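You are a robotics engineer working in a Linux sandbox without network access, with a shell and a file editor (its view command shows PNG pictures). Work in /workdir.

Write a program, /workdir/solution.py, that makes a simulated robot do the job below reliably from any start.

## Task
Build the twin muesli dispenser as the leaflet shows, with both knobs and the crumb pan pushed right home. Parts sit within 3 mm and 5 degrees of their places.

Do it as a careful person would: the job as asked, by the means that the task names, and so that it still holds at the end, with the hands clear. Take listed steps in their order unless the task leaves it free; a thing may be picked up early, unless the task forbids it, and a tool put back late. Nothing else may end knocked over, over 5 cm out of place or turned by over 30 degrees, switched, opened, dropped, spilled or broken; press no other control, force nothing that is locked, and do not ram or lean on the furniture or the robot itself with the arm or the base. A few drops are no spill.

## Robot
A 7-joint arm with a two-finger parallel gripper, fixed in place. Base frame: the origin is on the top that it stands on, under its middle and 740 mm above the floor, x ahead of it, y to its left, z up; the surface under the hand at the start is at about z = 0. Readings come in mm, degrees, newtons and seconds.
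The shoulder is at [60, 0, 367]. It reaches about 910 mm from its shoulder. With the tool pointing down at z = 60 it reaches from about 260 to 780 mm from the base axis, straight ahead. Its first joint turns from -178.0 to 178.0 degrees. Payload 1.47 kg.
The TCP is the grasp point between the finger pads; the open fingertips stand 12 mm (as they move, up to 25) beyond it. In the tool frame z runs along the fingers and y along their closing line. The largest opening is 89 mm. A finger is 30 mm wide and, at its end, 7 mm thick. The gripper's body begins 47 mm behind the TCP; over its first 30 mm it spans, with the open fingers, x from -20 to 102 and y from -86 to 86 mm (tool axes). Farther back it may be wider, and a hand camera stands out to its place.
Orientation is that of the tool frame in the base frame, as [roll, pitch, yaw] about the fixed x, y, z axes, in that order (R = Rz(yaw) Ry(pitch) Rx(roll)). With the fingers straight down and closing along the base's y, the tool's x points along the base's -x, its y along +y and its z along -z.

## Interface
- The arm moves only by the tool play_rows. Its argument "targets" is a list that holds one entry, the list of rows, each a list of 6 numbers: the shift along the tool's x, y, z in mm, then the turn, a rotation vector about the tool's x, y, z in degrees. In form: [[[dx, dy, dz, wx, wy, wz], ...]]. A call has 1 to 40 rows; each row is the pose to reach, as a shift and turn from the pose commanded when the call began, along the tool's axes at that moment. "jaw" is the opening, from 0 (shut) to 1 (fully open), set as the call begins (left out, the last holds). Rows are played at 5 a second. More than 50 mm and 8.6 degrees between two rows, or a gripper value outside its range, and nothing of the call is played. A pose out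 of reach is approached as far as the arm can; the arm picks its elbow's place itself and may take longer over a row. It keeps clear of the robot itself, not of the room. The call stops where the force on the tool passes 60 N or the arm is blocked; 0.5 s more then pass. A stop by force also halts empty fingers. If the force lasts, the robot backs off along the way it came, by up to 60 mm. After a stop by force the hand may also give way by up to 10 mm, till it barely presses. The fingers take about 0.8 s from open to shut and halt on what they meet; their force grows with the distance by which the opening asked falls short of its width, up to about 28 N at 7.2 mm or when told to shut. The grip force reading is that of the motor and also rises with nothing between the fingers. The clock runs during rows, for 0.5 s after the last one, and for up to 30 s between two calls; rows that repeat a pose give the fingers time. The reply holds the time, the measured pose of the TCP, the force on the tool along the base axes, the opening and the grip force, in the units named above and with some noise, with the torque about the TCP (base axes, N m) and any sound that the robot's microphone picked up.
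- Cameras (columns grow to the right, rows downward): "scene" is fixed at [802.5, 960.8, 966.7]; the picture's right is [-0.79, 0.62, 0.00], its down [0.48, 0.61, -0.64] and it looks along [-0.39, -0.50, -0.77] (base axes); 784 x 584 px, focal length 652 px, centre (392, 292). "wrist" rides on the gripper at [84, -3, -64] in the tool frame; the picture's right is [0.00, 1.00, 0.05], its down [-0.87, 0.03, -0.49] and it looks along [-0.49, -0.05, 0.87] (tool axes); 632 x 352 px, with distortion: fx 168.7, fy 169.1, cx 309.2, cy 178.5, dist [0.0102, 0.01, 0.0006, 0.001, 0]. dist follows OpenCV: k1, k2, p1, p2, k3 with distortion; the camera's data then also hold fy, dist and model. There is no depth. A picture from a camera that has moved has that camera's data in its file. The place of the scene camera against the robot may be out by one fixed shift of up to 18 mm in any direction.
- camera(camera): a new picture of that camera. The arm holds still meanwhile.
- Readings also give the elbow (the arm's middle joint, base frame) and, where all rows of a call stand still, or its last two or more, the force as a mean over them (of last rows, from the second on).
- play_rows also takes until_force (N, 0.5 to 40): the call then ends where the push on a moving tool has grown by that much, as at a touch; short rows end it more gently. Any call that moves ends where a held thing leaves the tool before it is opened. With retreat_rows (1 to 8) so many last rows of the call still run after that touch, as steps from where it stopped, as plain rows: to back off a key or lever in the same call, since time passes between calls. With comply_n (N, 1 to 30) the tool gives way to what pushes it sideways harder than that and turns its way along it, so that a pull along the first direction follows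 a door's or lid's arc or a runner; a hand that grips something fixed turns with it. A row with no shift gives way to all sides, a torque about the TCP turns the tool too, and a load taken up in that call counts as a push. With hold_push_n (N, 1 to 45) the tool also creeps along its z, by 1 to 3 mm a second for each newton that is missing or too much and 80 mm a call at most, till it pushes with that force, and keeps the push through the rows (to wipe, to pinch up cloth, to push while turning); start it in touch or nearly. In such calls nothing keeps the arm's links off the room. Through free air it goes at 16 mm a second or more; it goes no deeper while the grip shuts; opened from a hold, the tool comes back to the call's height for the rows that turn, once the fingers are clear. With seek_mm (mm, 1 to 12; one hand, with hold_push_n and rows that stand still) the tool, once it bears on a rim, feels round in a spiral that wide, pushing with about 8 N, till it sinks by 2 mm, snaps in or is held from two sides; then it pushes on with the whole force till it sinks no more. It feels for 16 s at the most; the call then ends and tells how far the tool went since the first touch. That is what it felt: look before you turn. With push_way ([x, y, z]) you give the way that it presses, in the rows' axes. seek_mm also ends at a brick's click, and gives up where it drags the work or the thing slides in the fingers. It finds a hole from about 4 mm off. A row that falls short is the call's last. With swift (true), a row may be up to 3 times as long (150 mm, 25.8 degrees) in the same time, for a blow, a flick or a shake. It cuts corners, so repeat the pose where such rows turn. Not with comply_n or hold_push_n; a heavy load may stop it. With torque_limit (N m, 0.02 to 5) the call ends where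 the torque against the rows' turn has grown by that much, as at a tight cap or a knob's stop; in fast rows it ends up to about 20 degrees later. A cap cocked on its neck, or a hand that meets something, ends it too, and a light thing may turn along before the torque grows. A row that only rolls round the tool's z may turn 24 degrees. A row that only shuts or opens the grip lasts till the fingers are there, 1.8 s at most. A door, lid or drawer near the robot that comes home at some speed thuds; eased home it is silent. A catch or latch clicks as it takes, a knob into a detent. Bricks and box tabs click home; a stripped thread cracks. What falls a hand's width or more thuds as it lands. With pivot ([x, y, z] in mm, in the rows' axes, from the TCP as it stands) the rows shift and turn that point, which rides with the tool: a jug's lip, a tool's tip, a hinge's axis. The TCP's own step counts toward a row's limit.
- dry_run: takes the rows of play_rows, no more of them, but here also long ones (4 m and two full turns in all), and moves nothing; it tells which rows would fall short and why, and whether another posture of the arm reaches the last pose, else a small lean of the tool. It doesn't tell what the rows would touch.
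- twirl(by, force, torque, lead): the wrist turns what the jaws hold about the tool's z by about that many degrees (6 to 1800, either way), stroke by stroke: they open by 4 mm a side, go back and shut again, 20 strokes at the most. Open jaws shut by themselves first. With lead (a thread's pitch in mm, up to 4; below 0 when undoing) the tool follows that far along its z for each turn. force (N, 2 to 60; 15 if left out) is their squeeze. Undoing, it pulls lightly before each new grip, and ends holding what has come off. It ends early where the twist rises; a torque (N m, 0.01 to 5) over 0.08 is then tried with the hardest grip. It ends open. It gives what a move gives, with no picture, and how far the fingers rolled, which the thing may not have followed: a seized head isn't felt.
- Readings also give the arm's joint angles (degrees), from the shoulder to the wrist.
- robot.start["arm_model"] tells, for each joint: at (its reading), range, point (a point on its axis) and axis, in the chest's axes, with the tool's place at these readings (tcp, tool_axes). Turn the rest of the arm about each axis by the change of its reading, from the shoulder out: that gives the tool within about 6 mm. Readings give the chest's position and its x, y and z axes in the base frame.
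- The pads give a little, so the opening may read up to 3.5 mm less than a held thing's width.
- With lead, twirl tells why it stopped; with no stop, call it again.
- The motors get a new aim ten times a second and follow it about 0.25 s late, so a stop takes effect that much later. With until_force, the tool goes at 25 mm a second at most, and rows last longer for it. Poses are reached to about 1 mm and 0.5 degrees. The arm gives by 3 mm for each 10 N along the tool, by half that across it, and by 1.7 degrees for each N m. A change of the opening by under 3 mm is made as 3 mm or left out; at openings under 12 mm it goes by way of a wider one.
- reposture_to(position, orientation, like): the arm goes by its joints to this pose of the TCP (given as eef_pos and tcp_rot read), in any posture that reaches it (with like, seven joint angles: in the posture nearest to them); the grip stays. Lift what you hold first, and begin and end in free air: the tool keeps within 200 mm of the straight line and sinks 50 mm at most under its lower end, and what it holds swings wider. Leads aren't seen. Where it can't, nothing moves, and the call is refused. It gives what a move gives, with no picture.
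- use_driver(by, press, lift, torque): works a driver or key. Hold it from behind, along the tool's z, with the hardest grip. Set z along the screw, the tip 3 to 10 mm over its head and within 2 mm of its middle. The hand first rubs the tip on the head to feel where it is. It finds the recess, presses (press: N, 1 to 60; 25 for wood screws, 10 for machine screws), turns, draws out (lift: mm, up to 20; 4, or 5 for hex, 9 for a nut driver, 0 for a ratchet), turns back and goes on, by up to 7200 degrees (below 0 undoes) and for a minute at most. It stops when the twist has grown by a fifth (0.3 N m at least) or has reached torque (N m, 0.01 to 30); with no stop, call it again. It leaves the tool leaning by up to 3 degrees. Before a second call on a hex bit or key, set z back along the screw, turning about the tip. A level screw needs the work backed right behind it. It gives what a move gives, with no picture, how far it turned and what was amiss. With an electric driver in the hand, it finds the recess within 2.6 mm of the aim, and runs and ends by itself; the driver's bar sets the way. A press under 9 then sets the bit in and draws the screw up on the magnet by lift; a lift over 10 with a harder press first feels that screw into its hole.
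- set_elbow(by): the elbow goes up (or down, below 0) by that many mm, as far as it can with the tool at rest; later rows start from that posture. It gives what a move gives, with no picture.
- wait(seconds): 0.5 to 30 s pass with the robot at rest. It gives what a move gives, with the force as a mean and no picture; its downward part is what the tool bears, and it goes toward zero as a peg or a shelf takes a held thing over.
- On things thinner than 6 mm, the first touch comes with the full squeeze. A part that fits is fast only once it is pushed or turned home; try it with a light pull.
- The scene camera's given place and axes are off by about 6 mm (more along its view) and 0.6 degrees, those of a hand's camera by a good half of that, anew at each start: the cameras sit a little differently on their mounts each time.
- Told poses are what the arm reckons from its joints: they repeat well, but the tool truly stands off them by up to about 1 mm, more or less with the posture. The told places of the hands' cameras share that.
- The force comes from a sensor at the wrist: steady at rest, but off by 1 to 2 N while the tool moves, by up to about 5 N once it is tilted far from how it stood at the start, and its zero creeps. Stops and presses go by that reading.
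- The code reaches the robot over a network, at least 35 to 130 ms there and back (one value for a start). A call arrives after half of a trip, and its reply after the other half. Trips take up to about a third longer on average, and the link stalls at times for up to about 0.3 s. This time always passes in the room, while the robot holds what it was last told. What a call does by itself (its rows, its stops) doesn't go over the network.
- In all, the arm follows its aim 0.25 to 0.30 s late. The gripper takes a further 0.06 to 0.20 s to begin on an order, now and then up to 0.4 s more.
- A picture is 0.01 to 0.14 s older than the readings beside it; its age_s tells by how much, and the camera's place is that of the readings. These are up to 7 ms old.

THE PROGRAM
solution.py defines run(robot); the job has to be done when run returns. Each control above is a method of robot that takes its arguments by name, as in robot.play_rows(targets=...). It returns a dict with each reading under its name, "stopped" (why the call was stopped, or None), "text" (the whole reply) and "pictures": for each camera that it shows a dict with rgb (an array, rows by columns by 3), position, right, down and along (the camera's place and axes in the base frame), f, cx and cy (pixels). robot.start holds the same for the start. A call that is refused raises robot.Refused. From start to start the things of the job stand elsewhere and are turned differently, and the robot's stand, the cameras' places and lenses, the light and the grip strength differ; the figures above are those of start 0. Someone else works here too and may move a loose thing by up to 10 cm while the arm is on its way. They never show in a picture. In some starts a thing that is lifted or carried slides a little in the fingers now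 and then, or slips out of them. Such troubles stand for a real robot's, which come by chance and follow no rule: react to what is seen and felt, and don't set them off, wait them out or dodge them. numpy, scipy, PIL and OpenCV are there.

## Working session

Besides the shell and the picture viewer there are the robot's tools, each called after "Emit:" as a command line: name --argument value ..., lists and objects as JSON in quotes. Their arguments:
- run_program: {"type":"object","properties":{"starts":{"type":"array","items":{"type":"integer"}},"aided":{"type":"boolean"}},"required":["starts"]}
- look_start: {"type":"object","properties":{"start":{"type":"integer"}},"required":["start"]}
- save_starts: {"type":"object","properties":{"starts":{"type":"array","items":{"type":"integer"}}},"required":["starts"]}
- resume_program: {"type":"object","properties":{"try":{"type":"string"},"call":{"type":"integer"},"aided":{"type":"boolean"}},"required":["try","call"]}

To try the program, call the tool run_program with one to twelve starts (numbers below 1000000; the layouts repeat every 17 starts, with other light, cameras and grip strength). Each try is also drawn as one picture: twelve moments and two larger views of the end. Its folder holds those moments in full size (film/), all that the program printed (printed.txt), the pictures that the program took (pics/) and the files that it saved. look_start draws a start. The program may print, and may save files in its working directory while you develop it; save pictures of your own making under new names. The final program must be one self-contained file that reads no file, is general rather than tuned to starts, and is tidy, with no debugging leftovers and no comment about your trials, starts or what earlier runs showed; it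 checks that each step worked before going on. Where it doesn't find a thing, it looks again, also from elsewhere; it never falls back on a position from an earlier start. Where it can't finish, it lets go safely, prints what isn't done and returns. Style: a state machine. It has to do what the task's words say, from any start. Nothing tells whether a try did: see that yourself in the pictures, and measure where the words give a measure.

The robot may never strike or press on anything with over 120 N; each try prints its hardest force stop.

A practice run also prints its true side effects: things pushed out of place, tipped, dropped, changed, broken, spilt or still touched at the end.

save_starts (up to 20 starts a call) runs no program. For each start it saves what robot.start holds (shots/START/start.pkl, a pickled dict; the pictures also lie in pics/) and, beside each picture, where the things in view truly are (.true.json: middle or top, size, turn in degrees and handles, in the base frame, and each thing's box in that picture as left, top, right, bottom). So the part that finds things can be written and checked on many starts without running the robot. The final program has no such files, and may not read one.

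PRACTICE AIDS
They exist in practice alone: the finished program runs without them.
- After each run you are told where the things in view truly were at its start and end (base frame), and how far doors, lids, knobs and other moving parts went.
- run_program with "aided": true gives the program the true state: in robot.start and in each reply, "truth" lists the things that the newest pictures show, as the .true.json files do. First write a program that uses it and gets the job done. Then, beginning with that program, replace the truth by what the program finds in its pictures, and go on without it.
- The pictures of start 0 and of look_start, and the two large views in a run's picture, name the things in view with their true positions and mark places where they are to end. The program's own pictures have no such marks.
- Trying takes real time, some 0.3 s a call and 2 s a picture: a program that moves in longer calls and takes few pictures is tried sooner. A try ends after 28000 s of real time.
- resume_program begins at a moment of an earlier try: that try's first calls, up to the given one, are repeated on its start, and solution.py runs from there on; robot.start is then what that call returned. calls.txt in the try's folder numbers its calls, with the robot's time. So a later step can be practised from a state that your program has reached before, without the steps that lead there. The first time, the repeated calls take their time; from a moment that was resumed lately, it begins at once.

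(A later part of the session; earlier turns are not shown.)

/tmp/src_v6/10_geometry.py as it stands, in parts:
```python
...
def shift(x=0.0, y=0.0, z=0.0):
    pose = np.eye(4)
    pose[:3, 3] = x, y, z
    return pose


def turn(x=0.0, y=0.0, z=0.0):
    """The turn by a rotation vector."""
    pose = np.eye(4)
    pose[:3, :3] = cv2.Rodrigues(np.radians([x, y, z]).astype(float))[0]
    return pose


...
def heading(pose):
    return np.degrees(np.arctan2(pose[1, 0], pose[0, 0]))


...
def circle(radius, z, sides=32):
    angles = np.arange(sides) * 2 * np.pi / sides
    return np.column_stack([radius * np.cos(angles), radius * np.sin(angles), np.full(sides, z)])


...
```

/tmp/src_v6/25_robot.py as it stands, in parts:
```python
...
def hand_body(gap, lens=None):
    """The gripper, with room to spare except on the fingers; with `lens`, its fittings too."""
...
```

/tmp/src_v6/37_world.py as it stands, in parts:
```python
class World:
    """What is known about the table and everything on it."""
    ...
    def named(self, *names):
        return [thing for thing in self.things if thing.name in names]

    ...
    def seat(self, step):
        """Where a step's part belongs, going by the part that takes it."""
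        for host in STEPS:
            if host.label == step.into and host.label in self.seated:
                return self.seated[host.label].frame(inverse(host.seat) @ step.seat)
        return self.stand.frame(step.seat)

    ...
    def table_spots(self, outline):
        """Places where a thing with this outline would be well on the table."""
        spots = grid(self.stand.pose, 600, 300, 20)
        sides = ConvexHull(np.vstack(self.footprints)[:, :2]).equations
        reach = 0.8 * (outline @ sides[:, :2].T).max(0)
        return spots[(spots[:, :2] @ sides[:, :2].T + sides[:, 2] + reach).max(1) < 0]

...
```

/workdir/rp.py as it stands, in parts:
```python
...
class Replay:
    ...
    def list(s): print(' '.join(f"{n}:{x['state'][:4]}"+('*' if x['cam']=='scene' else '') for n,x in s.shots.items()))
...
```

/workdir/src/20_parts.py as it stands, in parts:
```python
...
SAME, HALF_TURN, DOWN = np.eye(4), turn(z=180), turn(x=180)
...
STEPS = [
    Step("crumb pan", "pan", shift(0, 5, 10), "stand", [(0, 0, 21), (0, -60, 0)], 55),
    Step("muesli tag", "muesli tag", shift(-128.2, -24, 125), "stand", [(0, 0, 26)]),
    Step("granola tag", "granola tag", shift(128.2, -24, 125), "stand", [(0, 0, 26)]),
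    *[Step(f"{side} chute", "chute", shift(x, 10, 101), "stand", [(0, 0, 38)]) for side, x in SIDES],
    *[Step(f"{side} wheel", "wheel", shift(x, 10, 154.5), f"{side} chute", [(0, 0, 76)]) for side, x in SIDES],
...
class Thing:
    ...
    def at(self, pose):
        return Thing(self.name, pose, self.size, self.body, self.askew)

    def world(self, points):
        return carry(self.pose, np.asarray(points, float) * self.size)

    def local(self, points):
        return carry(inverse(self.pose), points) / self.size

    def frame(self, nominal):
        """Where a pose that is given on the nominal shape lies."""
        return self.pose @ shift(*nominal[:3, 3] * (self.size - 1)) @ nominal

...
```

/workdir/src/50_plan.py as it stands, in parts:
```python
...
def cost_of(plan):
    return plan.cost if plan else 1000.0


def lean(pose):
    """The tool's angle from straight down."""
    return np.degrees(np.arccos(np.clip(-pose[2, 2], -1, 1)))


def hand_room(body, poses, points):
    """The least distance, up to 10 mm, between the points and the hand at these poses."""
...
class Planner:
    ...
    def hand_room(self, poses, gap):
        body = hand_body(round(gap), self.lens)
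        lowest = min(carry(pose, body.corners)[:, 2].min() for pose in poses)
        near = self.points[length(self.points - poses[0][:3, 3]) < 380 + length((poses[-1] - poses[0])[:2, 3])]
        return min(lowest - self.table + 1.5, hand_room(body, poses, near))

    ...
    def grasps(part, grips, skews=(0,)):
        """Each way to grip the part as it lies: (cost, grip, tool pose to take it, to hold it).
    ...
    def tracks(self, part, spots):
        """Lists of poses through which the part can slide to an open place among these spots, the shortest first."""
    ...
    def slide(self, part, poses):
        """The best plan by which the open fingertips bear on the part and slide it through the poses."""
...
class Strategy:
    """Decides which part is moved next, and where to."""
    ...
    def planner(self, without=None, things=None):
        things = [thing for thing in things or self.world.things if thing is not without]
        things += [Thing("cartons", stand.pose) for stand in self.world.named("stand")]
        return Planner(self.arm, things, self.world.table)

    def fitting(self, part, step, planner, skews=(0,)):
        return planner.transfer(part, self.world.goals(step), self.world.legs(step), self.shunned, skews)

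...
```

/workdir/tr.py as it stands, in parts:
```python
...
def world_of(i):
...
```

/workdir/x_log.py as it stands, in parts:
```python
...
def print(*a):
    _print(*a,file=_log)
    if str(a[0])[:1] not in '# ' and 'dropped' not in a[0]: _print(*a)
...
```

```bash
cd /workdir; cat src/60_job.py
```

```text
# --------------------------------------------------------------------------
# The job
# --------------------------------------------------------------------------

State = enum.Enum("State", "SURVEY SEARCH CHOOSE APPROACH SLIDE GRASP CARRY LOWER THREAD RELEASE "
                           "STEADY WITHDRAW PUSH CHECK REVISIT RECOVER FINISH DONE")

TOUCH = 2.2  # newtons that tell of a touch
DRAG = 1.0  # a level push of so many newtons may already slide the stand
DROOP = 0.9  # mm by which the tip of a held knob hangs low
GIVE = 0.15  # mm by which the arm gives sideways to each newton
PECKS = (0, 1), (0, -1), (1, 0), (-1, 0), (1, 1), (-1, -1), (1, -1), (-1, 1), (0, 0)  # where a seat is tried
PATIENCE = 10  # troubles with one step before the job is given up


class Job:
    """The state machine.  Each state is a method that returns the next state."""

    def __init__(self, robot):
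        self.arm = Arm(robot)
        self.world = World(self.arm.mounts)
        self.strategy = Strategy(self.arm, self.world)
        self.plan = self.part = None
        self.step = None  # None while a part is only moved to a better place
        self.hold = self.first_hold = None  # the tool's pose on the part while it is held: now, and at first
        self.felt = defaultdict(lambda: np.inf)  # by part: how far short of its place it was felt to stop
        self.views = []  # the pictures since anything was last moved
        self.way_back = []  # poses that lead back to free air, the nearest last
        self.revisits = [step for step in STEPS if step.part.endswith("tag")]  # still to be made
        self.troubles = Counter()  # by the number of parts that were seated
        self.strays = Counter()  # by part: how often it was not where it had seemed to be
        self.pushes = Counter()  # by part: how often it has been pushed
        self.fumbles = 0  # troubles with the present grip
        self.sweeps = self.misses = 0  # sweeps of the table; those in vain since a part was last seated

    def run(self):
        state = State.SURVEY
        while state is not State.DONE:
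            try:
                state = getattr(self, state.name.lower())()
            except (Stuck, self.arm.robot.Refused) as trouble:
                print(f"{state.name}: {trouble}")
                self.troubles[len(self.world.seated)] += 1
                hopeless = max(self.troubles.values()) > PATIENCE + 3
                state = State.FINISH if hopeless else State.RECOVER

    # ---- what the states share

    @property
    def steps_left(self):
        return [step for step in STEPS if step.label not in self.world.seated]

    @property
    def goal(self):
        goals = self.world.goals(self.step) if self.step else [self.plan.goal]
        return min(goals, key=lambda goal: apart(goal, self.plan.goal)[1])

    @property
    def target(self):
        """The tool's pose with the held part at its goal."""
        return self.goal @ self.hold

    @property
    def offset(self):
        """How far the part is from its seat, along the stand's axes."""
        return (self.part.middle - self.part.at(self.world.seat(self.step)).middle) @ self.world.stand.pose[:3, :3]

    @property
    def legs(self):
        return self.world.legs(self.step) if self.step else self.plan.put.legs

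    @property
    def gripping(self):
        """Whether the opening fits the part, which may at first lie askew between the pads."""
        width, skew = self.plan.grip.width, apart(self.plan.take, self.plan.hold)[1]
        return max(1.2, width - 5) < self.arm.gap < width + 3.5 + 0.7 * skew

    def look(self, *cameras, guided=False):
        """New pictures, which also tell anew how a held part sits in the hand, unless its seat guides it."""
        if self.hold is None or guided:
            return [self.arm.look(camera) for camera in cameras]
        if not self.gripping:
            raise Stuck(f"the {self.part.name} has slipped")
        self.part.pose = self.arm.pose @ inverse(self.hold)
        views = [self.arm.look(camera) for camera in cameras]
        self.world.follow_held(self.part, self.arm.pose @ inverse(self.first_hold), self.arm.gap, views)
        self.hold = inverse(self.part.pose) @ self.arm.pose
        return views

    def look_down(self, spot, facing, height=HIGH):
        """A picture from above a spot, or from as near to that as the arm gets."""
        chain, planner = self.arm.chain, self.strategy.planner()
        bearing, radius = chain.bearing(spot), np.clip(length((spot - chain.shoulder)[:2]), 290, 660)
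        for nearer, side in itertools.product((0, 60 if radius > 450 else -60), (0, -15, 15)):
            cost, ends = planner.viewpoint(chain.around(bearing, radius - nearer, height)
                                           @ turn(z=facing + side - bearing) @ DOWN)
            if cost < 50 and self.route(ends[0][1]):
                self.travel(*ends[0])
                return self.look("wrist")
        return []

    def look_closely(self, thing):
        """Pictures of a thing from two sides."""
        views = []
        for pose, joints in self.strategy.planner().lookouts(thing, 2, self.arm.joints):
            if self.route(joints):
                self.travel(pose, joints)
                views += self.look("wrist")
        return views + self.look("scene")

    def sweep(self):
        """Pictures of the whole table from both cameras, from other places each time."""
        world, views = self.world, []
        stagger = (0, 70, -70)[self.sweeps % 3]
        height = max(HIGH, *(thing.world(thing.body.corners)[:, 2].max() + 80 for thing in world.built))
        self.sweeps += 1
        self.arm.open_to(WIDEST)
        for facing, spots in ((90, [(-380, -20), (-200, -20), (0, -20), (200, -20)]),
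                              (-90, [(100, 130), (400, -60), (200, -130), (-20, -130), (-230, -130), (-430, -80)])):
            for x, y in spots:
                spot = world.stand.world((x + stagger, y - abs(stagger) / 2, 0))
                views += self.look_down(spot, heading(world.stand.pose) + facing, height)
                views += self.look("scene") if abs(x) >= 400 else []
        return views

    def route(self, joints):
        """The stops on the way to a posture, round everything that is known."""
        load = () if self.hold is None else (self.part, self.hold, self.plan.grip)
        planner = self.strategy.planner(self.part if load else None)
        return planner.route(self.arm.joints, joints, planner.riders(self.arm.gap, *load))

    def travel(self, pose, joints):
        """Goes to a pose in free air."""
        route = self.route(joints)
        if not route:
            raise Stuck("there is no clear way")
        self.way_back = []
        for stop in route[:-1]:
            self.arm.swing(stop)
        self.arm.swing(joints, pose)

    def close_in(self, visit, contact):
        """Goes gently from free air to a part.  `contact()` gives the tool's pose there, as of the last moment."""
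        arm, self.way_back = self.arm, [visit.empty[0]]
        arm.move(shift(*visit.back) @ visit.contact, 5, until_force=8)
        close = shift(*0.7 * visit.back) @ contact()
        self.way_back.append(arm.aim)
        arm.move(close, 10)
        arm.settle(close)
        arm.move_by(-0.7 * visit.back, 4, until_force=5)

    def creep(self, end, way, free, past):
        """Feels along `way` to `past` mm beyond the place `end`, giving way sideways.

        `free` is the force reading without any touch.  Returns how far short of
        `end` the tool was stopped, or None if nothing stopped it.
        """
        arm, rubs, drags = self.arm, 0, 0
        guided = (end - arm.pose[:3, 3]) @ way - 20
        while True:
            push, short = arm.force - free, (end - arm.pose[:3, 3]) @ way
            against, sideways = -push @ way, push - way * (push @ way)
            sideways *= GIVE * (length(sideways) > 0.8)
            rubs = rubs + 1 if against > TOUCH else 0
            drags = drags + against if against > DRAG and abs(way[2]) < 0.5 else min(3, drags / 2)
            entering = sideways.any() and short > 3
            if rubs > (2 if entering else 0) or drags > (9 if entering else 3):
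                return short
            if short < -past:
                return None
            stride = np.clip(short - 1.5, 1.2, 8 if short < guided else 2.2)
            arm.move_by(sideways + (0 if rubs else 1 if against > DRAG or drags > 0.6 else stride) * way)

    def look_ahead(self):
        """A look at the held part and the stand, which must both still be about where the plan has them."""
        views = self.look("wrist", "scene")
        self.world.follow_stand(views)
        if max(apart(self.target, self.plan.put.contact)) > 9:
            raise Stuck("the stand or the part has shifted")
        return views[0]

    def sits(self, views):
        """Whether the pictures show the part in its seat.  If it was felt home, they have only to bear that out."""
        part, step = self.part, self.step
        part.score = self.world.follow_seated(part, step, views)
        distance, angle = misfit(part, self.world.seat(step))
        felt_home = self.felt[part] < 2.5 and part.name != "knob"  # which may have given way in the fingers
        on_rail = part.name == "pan" and abs(self.offset[0]) > 2.5
        return part.score > World.FAINT and distance < (7 if felt_home else 3.5) and angle < 5 and not on_rail

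    # ---- the states

    def survey(self):
        """Finds the stand, and from it how the hand's camera really sits."""
        arm, world, chain = self.arm, self.world, self.arm.chain
        arm.move_by(max(0, HIGH + 20 - arm.pose[2, 3]) * UP, jaw=1.0)
        scene = arm.look("scene")
        centre = scene.eye - scene.told[:3, 2] * scene.eye[2] / scene.told[2, 2]
        radius, views = length((centre - chain.shoulder)[:2]) + 20, []
        for side in (-15, 10, 40, -45, 70, -75):
            spot = chain.around(chain.bearing(centre) + side, radius, 0)
            views += self.look_down(spot[:3, 3], heading(spot))
            if len(views) > 1 and world.find_stand(views, spot[:3, 3]):
                break
        else:
            return State.FINISH
        spot = world.stand.world((-30, -40, 0))
        for side in (-110, 0, 110):
            views += self.look_down(spot, chain.bearing(spot) + side, world.table + 240)
        self.views = views + self.sweep()
        world.calibrate_wrist([view for view in self.views if view.camera == "wrist"])
        return State.SEARCH

    def search(self):
        """Finds whatever is missing, with a closer look where the pictures leave a doubt."""
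        world = self.world
        views, self.views = self.views or self.sweep(), []
        found = world.find_missing(views)
        world.footprints += [thing.world(thing.body.corners) for thing in found if thing.score > World.SURE]
        for thing in found:
            if thing.score < World.SURE:
                closer = self.look_closely(thing)
                world.confirm(thing, closer)
                views += closer[:-1]
        world.find_missing(views)
        world.past = world.past or [view.without(world.things) for view in views]
        missing = [name for name in world.missing() if SHAPES[name].grips]
        if self.step in self.steps_left and self.step.part in missing:  # it may have dropped into its seat
            self.part = Thing(self.step.part, world.seat(self.step), world.stand.size)
            if world.find_seated(self.part, self.step, self.look_closely(self.part)):
                return State.CHECK
        if missing and self.misses < 3:
            self.misses += 1
            raise Stuck(f"not found: {', '.join(missing)}")
        return State.CHOOSE

    def choose(self):
        """Picks the next part, its grip and its way."""
        if not self.steps_left:
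            return State.FINISH
        if self.revisits and self.steps_left[0].part == "hopper":
            return State.REVISIT
        plan, self.step = self.strategy.next_move(self.steps_left)
        if not plan:
            name = self.steps_left[0].part
            if self.misses >= 3:
                return State.FINISH
            self.misses += 1
            for part in self.world.loose(name):  # it may have been misjudged
                self.world.lose(part)
            raise Stuck(f"there is no way to take the {name}")
        self.plan = plan if plan.track else self.strategy.planner(plan.part).lowered(plan)
        self.part, self.fumbles = plan.part, 0
        return State.APPROACH

    def approach(self):
        """Brings the open fingers around the part, looking at it again on the way."""
        arm, world, part, pick = self.arm, self.world, self.part, self.plan.pick

        def contact(views):
            close_up = len(views) == 1  # it shows only a bit of the part, if anything
            if not best_views(part, views, world.things, 1):
                return part.pose @ self.plan.take
            if world.follow(part, views) < World.SURE:
                world.relocate(part, views + self.look("scene") if close_up else views)
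            if part.score < (0.1 if close_up else World.FAINT):
                world.lose(part)
                raise Stuck(f"the {part.name} is gone")
            pose = part.pose @ self.plan.take
            if max(apart(pose, pick.contact)) > 6:
                self.strays[part] += 1
                if self.strays[part] % 2 == 0:  # something else may have been taken for it
                    world.lose(part)
                raise Stuck(f"the {part.name} is not where it was")
            return pose

        self.strategy.shunned.append(pick.contact)
        self.travel(*pick.empty)
        arm.open_to(pick.opening)
        views = self.look("wrist", "scene")
        if world.follow_others(part, views):
            raise Stuck("something has been moved")
        contact(views)
        self.close_in(pick, lambda: contact(self.look("wrist")))
        contact(self.look("wrist"))
        return State.SLIDE if self.plan.track else State.GRASP

    def slide(self):
        """Bears on the part with the open fingertips and slides it along the table."""
        arm, plan = self.arm, self.plan
        if self.creep(arm.pose[:3, 3], -UP, arm.force, 9) is None:
            raise Stuck(f"the fingers did not meet the {self.part.name}")
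        offset = inverse(plan.pick.contact) @ arm.aim
        with contextlib.suppress(Stuck):  # the check tells how far it has come
            arm.trace([pose @ offset for pose in plan.track], hold_push_n=7, push_way=(-arm.aim[2, :3]).tolist())
        self.part.pose, self.part.views = plan.goal, []
        return State.WITHDRAW

    def grasp(self):
        """Shuts the fingers and lifts the part clear."""
        arm, plan = self.arm, self.plan
        if plan.grip.shallow:  # feel for the ground first
            arm.open_to(plan.grip.width + 5)
            free = arm.force
            self.creep(arm.pose[:3, 3], -UP, free, 4)
            arm.move_by((0.5 + 2 * GIVE * (arm.force - free)[2]) * UP)
        arm.open_to(0)
        if not self.gripping:
            arm.open_to(plan.pick.opening)
            if self.part.name == "pan":  # then its handle is on the other side
                self.part.pose = self.part.pose @ HALF_TURN
            raise Stuck(f"the fingers did not close on the {self.part.name}")
        # The pads centre and square the part, but leave it as it is in their own plane.
        off = inverse(self.part.pose @ plan.take) @ arm.pose
        self.hold = self.first_hold = plan.hold @ shift(*off[:3, 3] * (1, 0, 1)) @ turn(y=turn_vector(off)[1])
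        self.part.views, self.part.askew, self.way_back = [], False, [plan.pick.loaded[0]]
        self.felt.pop(self.part, None)
        for leg in plan.pick.legs:
            arm.move_by(leg, 6)
        arm.move(plan.pick.loaded[0], 20)
        if plan.grip.swing:
            self.look_ahead()
        return State.CARRY

    def carry(self):
        """Takes the part to just outside its seat."""
        arm, step, world = self.arm, self.step, self.world
        self.travel(*self.plan.put.loaded)
        views, self.way_back = [self.look_ahead()], [arm.aim]
        for offset in np.cumsum(self.legs, 0)[::-1]:
            arm.move(shift(*offset) @ self.target, 5, until_force=6)
            self.way_back.append(arm.aim)
        views.append(self.look_ahead())
        if step:
            world.follow_stand(views)
            if step.into in world.seated:
                refit(world.seated[step.into], views, world.things, (0.6, 0.6, 0, 0, 0, 0.6), (4, 3, 2, 1.5))
        return State.THREAD if step and step.part == "knob" else State.LOWER

    def lower(self):
        """Feels the part down to its place.  Where it meets a rim, tries a little to each side."""
        arm, step, depth, target = self.arm, self.step, self.legs[0][2], self.target
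        railed, slotted = (step and step.part.endswith(kind) for kind in ("pan", "tag"))
        arm.settle(shift(z=max(depth - 3, 0.5)) @ target)
        free, slack = arm.force, 3.5 if railed else np.clip(0.23 * depth, 5, 8) if step else 10
        past = 9 + max(0, (target - self.goal @ self.first_hold)[2, 3])  # it may only seem to have slid
        for attempt, (x, y) in enumerate(PECKS):
            short = self.creep(target[:3, 3], -UP, free, past)
            if step and not railed and attempt % 4 == 0 and (short or 0) > 0.65 * slack and self.gripping:
                arm.seek(-UP, 4 + attempt / 4)
                short = self.creep(target[:3, 3], -UP, free, past)
            if not self.gripping:
                break
            if short is None:
                if step:  # what should take the part counts as loose again, so that it is seen to
                    self.world.seated.pop(step.into, None)
                raise Stuck(f"the {self.part.name} meets nothing")
            if short < slack:
                arm.move_by(0.5 * UP)
                if not slotted or self.centre(free):
                    self.felt[self.part] = short
                    return State.RELEASE
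                arm.move_by(depth / 2 * UP)  # it has come down beside its slot
                short += depth / 2
            if railed or slotted:  # the doubt lies along the pads, where they do not centre it
                aside = (2 * y + 4 * x) * unit(np.cross(UP, target[:3, 1]))
            else:
                aside = self.world.stand.pose[:3, :3] @ (1.5 * x, -1.5 * y, 0)
            arm.move_by(4 * UP)
            arm.settle(shift(*aside + (short + 3) * UP) @ target)
        raise Stuck(f"the {self.part.name} does not go in")

    def thread(self):
        """Feels a knob's shaft into its wheel.  A miss slides the stand, so a look follows each try."""
        arm, world, short = self.arm, self.world, length(self.legs[0]) - 6
        free, rise = arm.force, DROOP + np.clip(self.felt.get(world.seated[self.step.into], 0), -1.5, 2)
        mouth = 43 * self.part.size
        for attempt, (x, z) in enumerate([(0, 0), *PECKS]):
            way, spread = world.stand.pose[:3, 1], 2.4 if short > mouth else 1.3
            arm.settle(shift(*world.stand.pose[:3, :3] @ (spread * x, -short - 3, spread * z + rise)) @ self.target)
            twistable = np.inf if attempt > 1 or "knob" in world.dropped else mouth
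            short = self.creep(self.target[:3, 3], way, free, 5) or 0
            while 8 < short < twistable and self.twist(way, free):
                short = self.creep(self.target[:3, 3], way, free, 5) or 0
            arm.move_by(-0.5 * way)
            world.follow_stand(self.look("wrist", "scene", guided=short < mouth))
            short = self.felt[self.part] = (self.target - arm.pose)[:3, 3] @ way
            if short < 8:
                return State.RELEASE
            arm.move_by(-3.5 * way)
        raise Stuck("the knob does not go in")

    def twist(self, way, free):
        """Rolls a pressed knob to and fro until its flats meet those of the wheel.  Tells whether it went on."""
        def roll(angle):
            axis = shift(*(arm.pose @ inverse(self.hold))[:3, 3])
            arm.move(axis @ turn(*way * angle) @ inverse(axis) @ arm.aim)

        arm, rolled, freed = self.arm, 0, False
        for angle in (8, 16, 24, 32, 16, 0, -8, -16, -24, -32):
            if not freed:
                roll(angle - rolled)
                rolled, eased = angle, (free - arm.force) @ way < DRAG
                freed = eased and self.creep(arm.pose[:3, 3] + 7 * way, way, free, 0) is None
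        roll(-rolled)
        return freed

    def centre(self, free):
        """Stops midway between the walls of a tag's slot, where it cannot tip far.  Tells whether both are felt."""
        arm, back, walls = self.arm, self.world.stand.pose[:3, 1], []
        foot = carry(inverse(arm.pose) @ self.goal, (0, 0, 6))
        arm.inch(0.5 * UP, lambda: (arm.force - free)[2] < 0.8)
        arm.move_by(0.5 * UP)
        for way in (back, -back):
            if not arm.inch(0.3 * way, lambda: (free - arm.force) @ way > 0.8):
                return False
            walls.append(carry(arm.pose, foot) @ back)
        self.walls = walls[:]  # DEV
        for _ in range(5):
            off = np.mean(walls) - carry(arm.pose, foot) @ back
            if abs(off) > 0.2:  # the joints stick in a move this small, so it is made with a hop
                target = shift(*off * back) @ arm.aim
                arm.trace([shift(z=height) @ target for height in (1.5, 1.5, 0)])
                self.walls.append(carry(arm.pose, foot) @ back)  # DEV
        return True

    def release(self):
        """Opens the fingers."""
        self.part.pose, self.hold = self.arm.pose @ inverse(self.hold), None
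        self.arm.open_to(self.plan.put.opening)
        return State.STEADY if self.step and self.step.part.endswith("tag") else State.WITHDRAW

    def steady(self):
        """With the open fingers around a tag in its slot, sets it upright again if it has tipped."""
        arm = self.arm
        for limit in (2.4, 2.4, 2.7, 3, 3.5):
            if abs(self.world.sway(self.part, self.step, *self.look("wrist"))) < limit:
                break
            free = arm.force
            arm.open_to(0)
            with contextlib.suppress(Stuck):
                self.centre(free)
            arm.open_to(self.plan.put.opening)
        return State.WITHDRAW

    def withdraw(self):
        """Draws the open fingers away."""
        arm, put, step = self.arm, self.plan.put, self.step
        self.way_back = [put.empty[0]]
        arm.move_by(put.back, 10)
        self.views = self.look("wrist")
        arm.move(put.empty[0])
        if step and step.part in PUSH_POINTS and (step.short or self.felt[self.part] > 1.5):
            return State.PUSH
        return State.CHECK

    def push(self):
        """Pushes the pan or a knob home with the shut fingertips."""
        def home():
            return part.at(world.seat(self.step)).world(PUSH_POINTS[part.name])

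        arm, part, world = self.arm, self.part, self.world
        self.pushes[part] += 1
        world.follow_stand(self.views)
        way = world.stand.pose[:3, 1]
        stroke = max(1, (home() - part.world(PUSH_POINTS[part.name])) @ way) * way
        push = self.strategy.planner(part).push(home() - stroke, stroke)
        if not push:
            return State.CHECK
        arm.open_to(0)
        self.travel(*push.empty)
        self.way_back = [push.empty[0]]
        arm.move(shift(*push.back) @ push.contact, 15)
        self.way_back.append(arm.aim)
        free, end, before = arm.force, push.contact[:3, 3] + stroke, home()
        for friction in (0, 0.7, 1.4):  # as long as the stand stays put, an early stop is only friction
            short = self.creep(end, way, free - friction * way, 5) or 0
            if short > 3:
                world.follow_stand(self.look("wrist", "scene"))
            if short <= 3 or length(home() - before) > 3:
                break
        part.pose = shift(*-way * max(0, short)) @ world.seat(self.step)
        arm.move(self.way_back.pop(), 10)
        self.views = self.look("wrist")
        arm.move(push.empty[0])
        return State.CHECK

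    def check(self):
        """Makes sure that the part sits right; if it does not, it counts as loose again."""
        world, part, step = self.world, self.part, self.step
        self.views += self.look("wrist", "scene")
        if not step:
            part.pose = self.plan.goal
            if world.follow(part, self.views) < World.SURE:
                world.relocate(part, self.views)
            self.troubles[len(world.seated)] += 0.5
            return State.RECOVER
        if part.name == "knob":  # from the front it does not show how far in it is
            self.views = self.views[:1] + self.look_closely(part)
        world.follow_stand(self.views)
        if step.short:  # it is where the push ended, but the stand may have slid on
            self.felt[part] = misfit(part, world.seat(step))[0]
        if not self.sits(self.views) and not self.sits(self.views + self.look_closely(part)):
            return self.mend()
        if part.name == "knob" and self.offset[1] < -1.8 and self.pushes[part] < 2:
            return State.PUSH
        part.pose, part.views, world.seated[step.label] = world.seat(step), [], part
        self.misses = 0
        return State.CHOOSE

    def revisit(self):
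        """Brings the open fingers around a tag again, since fitting the knobs may have shaken it."""
        arm, self.step = self.arm, self.revisits.pop()
        self.part = tag = self.world.seated[self.step.label]
        plan = self.strategy.planner(tag).transfer(tag, [tag.pose], self.world.legs(self.step), [])
        if not plan:
            return State.CHOOSE
        self.plan = plan
        self.travel(*plan.put.empty)
        arm.open_to(plan.put.opening)
        self.world.follow_stand(self.look("wrist", "scene"))
        if max(apart(tag.pose, plan.goal)) > 4:
            raise Stuck("the stand has shifted")
        self.close_in(plan.put, lambda: tag.pose @ plan.hold)
        return State.STEADY

    def mend(self):
        """The state that sees to a part that does not sit right."""
        world, part = self.world, self.part
        print(f"the {self.step.label} does not sit right")
        self.troubles[len(world.seated)] += 1
        if part.score < World.FAINT:
            world.lose(part)
        elif part.name in PUSH_POINTS and length(self.offset[::2]) < 4 and self.troubles[len(world.seated)] % 4:
            return State.PUSH
        part.askew = True
        return State.RECOVER

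    def recover(self):
        """Backs out into free air, and decides how to go on."""
        arm, world = self.arm, self.world
        weary = self.troubles[len(world.seated)] > PATIENCE
        self.views = []
        if self.hold is not None:
            with contextlib.suppress(Stuck):  # after a sudden stop the arm may not be at its aim
                arm.open_to(0)
            if not self.gripping:
                if self.way_back and self.step and apart(arm.pose, self.plan.put.contact)[0] < 60:
                    return State.RELEASE
                self.hold = None
                world.lose(self.part)
        while self.way_back:
            arm.move(self.way_back.pop(), 10)
        if self.hold is not None:
            return self.carry_on(weary)
        if weary:
            return State.FINISH
        if not world.scene_known:
            return State.SURVEY
        return State.SEARCH if any(SHAPES[name].grips for name in world.missing()) else State.CHOOSE

    def carry_on(self, weary):
        """Plans anew where the held part goes: to its goal, or else onto the table."""
        self.fumbles += 1
        put = self.strategy.planner(self.part).visit(self.part.at(self.goal), self.hold, self.plan.grip, self.legs)
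        due = not self.step or self.step.part == self.steps_left[0].part
        if put and due and not weary and self.fumbles % 3:
            self.plan = self.plan._replace(put=put)
        else:
            self.plan, self.step = self.strategy.setting_down(self.plan, self.hold), None
        return State.CARRY

    def finish(self):
        """Sets down what is still held, takes the hand clear, and tells how far the job got."""
        arm = self.arm
        if self.hold is not None:
            with contextlib.suppress(Stuck):
                arm.move_by((self.world.table - arm.pose[2, 3]) * UP, 5, until_force=4)
            with contextlib.suppress(Stuck):
                arm.open_to(self.plan.pick.opening)
                arm.move_by(-STAND_OFF * arm.pose[:3, 2], 10)
        with contextlib.suppress(Stuck):
            arm.move_by(60 * UP, 5, until_force=8)
        if self.steps_left:
            print("Not fitted:", ", ".join(step.label for step in self.steps_left))
        else:
            print("The dispenser is built.")
        return State.DONE


def run(robot):
    Job(robot).run()
```

```bash
cd /workdir; export OMP_NUM_THREADS=1 OPENBLAS_NUM_THREADS=1
cat > t_tagslide3.py <<'E'
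from tr import *
import time
arm,T,st=world_of(10); w=World(arm.mounts); w.things=[st]+[t for t in T if t is not st]; w.stand=st
w.footprints=[t.world(t.body.corners) for t in T]
for s in STEPS[:2]:
    p=w.named(s.part)[0]; p.pose=w.seat(s); w.seated[s.label]=p
tag=w.named('granola tag')[0]; S=Strategy(arm,w)
tag.pose=shift(389,151,w.table)@turn(z=float(sys.argv[1]))@tag.at(SAME).frame(tag.shape.rests[1])
print('local',st.local(tag.middle).round())
now=S.planner(tag); t=time.time()
TR=list(itertools.islice(now.tracks(tag,w.table_spots(circle(40,0)[:,:2])),1,60)); print(len(TR),time.time()-t)
skin=tag.world(tag.shape.skin)
for cost,grip,take,_ in list(now.grasps(tag,tag.shape.presses))[:60]:
    c=tag.pose@take
    print(round(cost),round(lean(c)),round(heading(c)),round(hand_room(hand_body(round(grip.width),now.lens),[c],skin),1),round(now.hand_room([c],grip.width),1),end='; ')
print()
n=0
for k in range(0,len(TR)):
    t=time.time(); P=TR[k][-1]; c=cost_of(S.fitting(tag.at(P),STEPS[2],now))
    if c<160:
        p=now.slide(tag,TR[k]); n+=1
        print(k,st.local(tag.at(P).middle).round()[:2],round(c),'slide',cost_of(p),'%.1fs'%(time.time()-t))
        if n>3: break
E
(timeout 120 python3 -u t_tagslide3.py -114 > a.txt 2>&1 &) ; timeout 120 python3 -u t_tagslide3.py 66 > b.txt 2>&1; sleep 3; cat a.txt b.txt
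```

```text
local [190.   4.   2.]
59 0.42354273796081543
0 60 -114 4.2 -48.1; 8 60 -114 6.8 -45.5; 0 60 66 4.2 -40.5; 8 60 66 6.8 -39.4; 0 45 -114 5.9 -38.8; 8 45 -114 9.6 -38.8; 0 45 66 5.9 -38.8; 8 45 66 9.6 -38.8; 0 30 -114 7.2 -38.8; 8 30 -114 10.0 -38.8; 0 30 66 7.2 -38.8; 8 30 66 10.0 -38.8; 0 15 -114 8.0 -31.2; 8 15 -114 10.0 -30.2; 0 15 66 8.0 -31.2; 8 15 66 10.0 -30.2; 0 0 -114 8.3 -15.7; 8 0 -114 10.0 -15.7; 0 0 66 8.3 -13.7; 8 0 66 10.0 -13.6; 0 15 -114 8.1 -10.3; 8 15 -114 10.0 -6.6; 0 15 66 8.1 -6.7; 8 15 66 10.0 -1.7; 0 30 -114 7.1 -2.8; 8 30 -114 10.0 -1.9; 0 30 66 7.1 -2.8; 8 30 66 10.0 -1.9; 0 45 -114 5.9 -7.9; 8 45 -114 9.6 -9.1; 0 45 66 5.9 -17.8; 8 45 66 9.6 -17.8; 0 60 -114 4.4 -41.0; 8 60 -114 6.9 -41.0; 0 60 66 4.4 -48.1; 8 60 66 6.9 -45.5; 0 60 -129 4.2 -48.1; 8 60 -129 6.8 -45.5; 0 60 51 4.2 -40.2; 8 60 51 6.8 -39.6; 0 45 -129 5.9 -38.5; 8 45 -129 9.6 -38.5; 0 45 51 5.9 -38.5; 8 45 51 9.6 -38.5; 0 30 -129 7.2 -38.1; 8 30 -129 10.0 -38.1; 0 30 51 7.2 -38.1; 8 30 51 10.0 -38.1; 0 15 -129 7.9 -31.5; 8 15 -129 10.0 -30.5; 0 15 51 7.9 -31.5; 8 15 51 10.0 -30.5; 0 0 -129 8.3 -18.0; 8 0 -129 10.0 -18.0; 0 0 51 8.3 -16.7; 8 0 51 10.0 -13.6; 0 15 -129 7.9 -10.7; 8 15 -129 10.0 -6.7; 0 15 51 7.9 -6.8; 8 15 51 10.0 -1.9; 
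16 [205. -21.] 152 slide 1000.0 28.1s
24 [309. -27.] 143 slide 1000.0 26.8s
local [190.   4.   2.]
59 0.45009589195251465
0 60 66 4.2 -48.1; 8 60 66 6.8 -45.5; 0 60 -114 4.2 -41.0; 8 60 -114 6.8 -41.0; 0 45 66 5.9 -17.8; 8 45 66 9.6 -17.8; 0 45 -114 5.9 -7.9; 8 45 -114 9.6 -9.1; 0 30 66 7.2 -2.8; 8 30 66 10.0 -1.9; 0 30 -114 7.2 -2.8; 8 30 -114 10.0 -1.9; 0 15 66 8.0 -6.7; 8 15 66 10.0 -1.7; 0 15 -114 8.0 -10.3; 8 15 -114 10.0 -6.6; 0 0 66 8.3 -13.7; 8 0 66 10.0 -13.6; 0 0 -114 8.3 -15.7; 8 0 -114 10.0 -15.7; 0 15 66 8.1 -31.2; 8 15 66 10.0 -30.2; 0 15 -114 8.1 -31.2; 8 15 -114 10.0 -30.2; 0 30 66 7.1 -38.8; 8 30 66 10.0 -38.8; 0 30 -114 7.1 -38.8; 8 30 -114 10.0 -38.8; 0 45 66 5.9 -38.8; 8 45 66 9.6 -38.8; 0 45 -114 5.9 -38.8; 8 45 -114 9.6 -38.8; 0 60 66 4.4 -40.5; 8 60 66 6.9 -39.4; 0 60 -114 4.4 -48.1; 8 60 -114 6.9 -45.5; 0 60 51 4.2 -48.1; 8 60 51 6.8 -45.5; 0 60 -129 4.2 -3.4; 8 60 -129 6.8 -4.0; 0 45 51 5.9 -11.3; 8 45 51 9.6 -7.7; 0 45 -129 5.9 3.8; 8 45 -129 9.6 3.8; 0 30 51 7.2 3.8; 8 30 51 10.0 3.8; 0 30 -129 7.2 0.5; 8 30 -129 10.0 3.8; 0 15 51 7.9 -6.8; 8 15 51 10.0 -1.9; 0 15 -129 7.9 -10.7; 8 15 -129 10.0 -6.7; 0 0 51 8.3 -16.7; 8 0 51 10.0 -13.6; 0 0 -129 8.3 -18.0; 8 0 -129 10.0 -18.0; 0 15 51 7.9 -31.5; 8 15 51 10.0 -30.5; 0 15 -129 7.9 -31.5; 8 15 -129 10.0 -30.5; 
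0 [205. -21.] 104 slide 1000.0 16.8s
3 [230.  -6.] 111 slide 1000.0 18.6s
6 [255.   8.] 109 slide 1000.0 19.6s
7 [255.   8.] 136 slide 1000.0 23.9s
```

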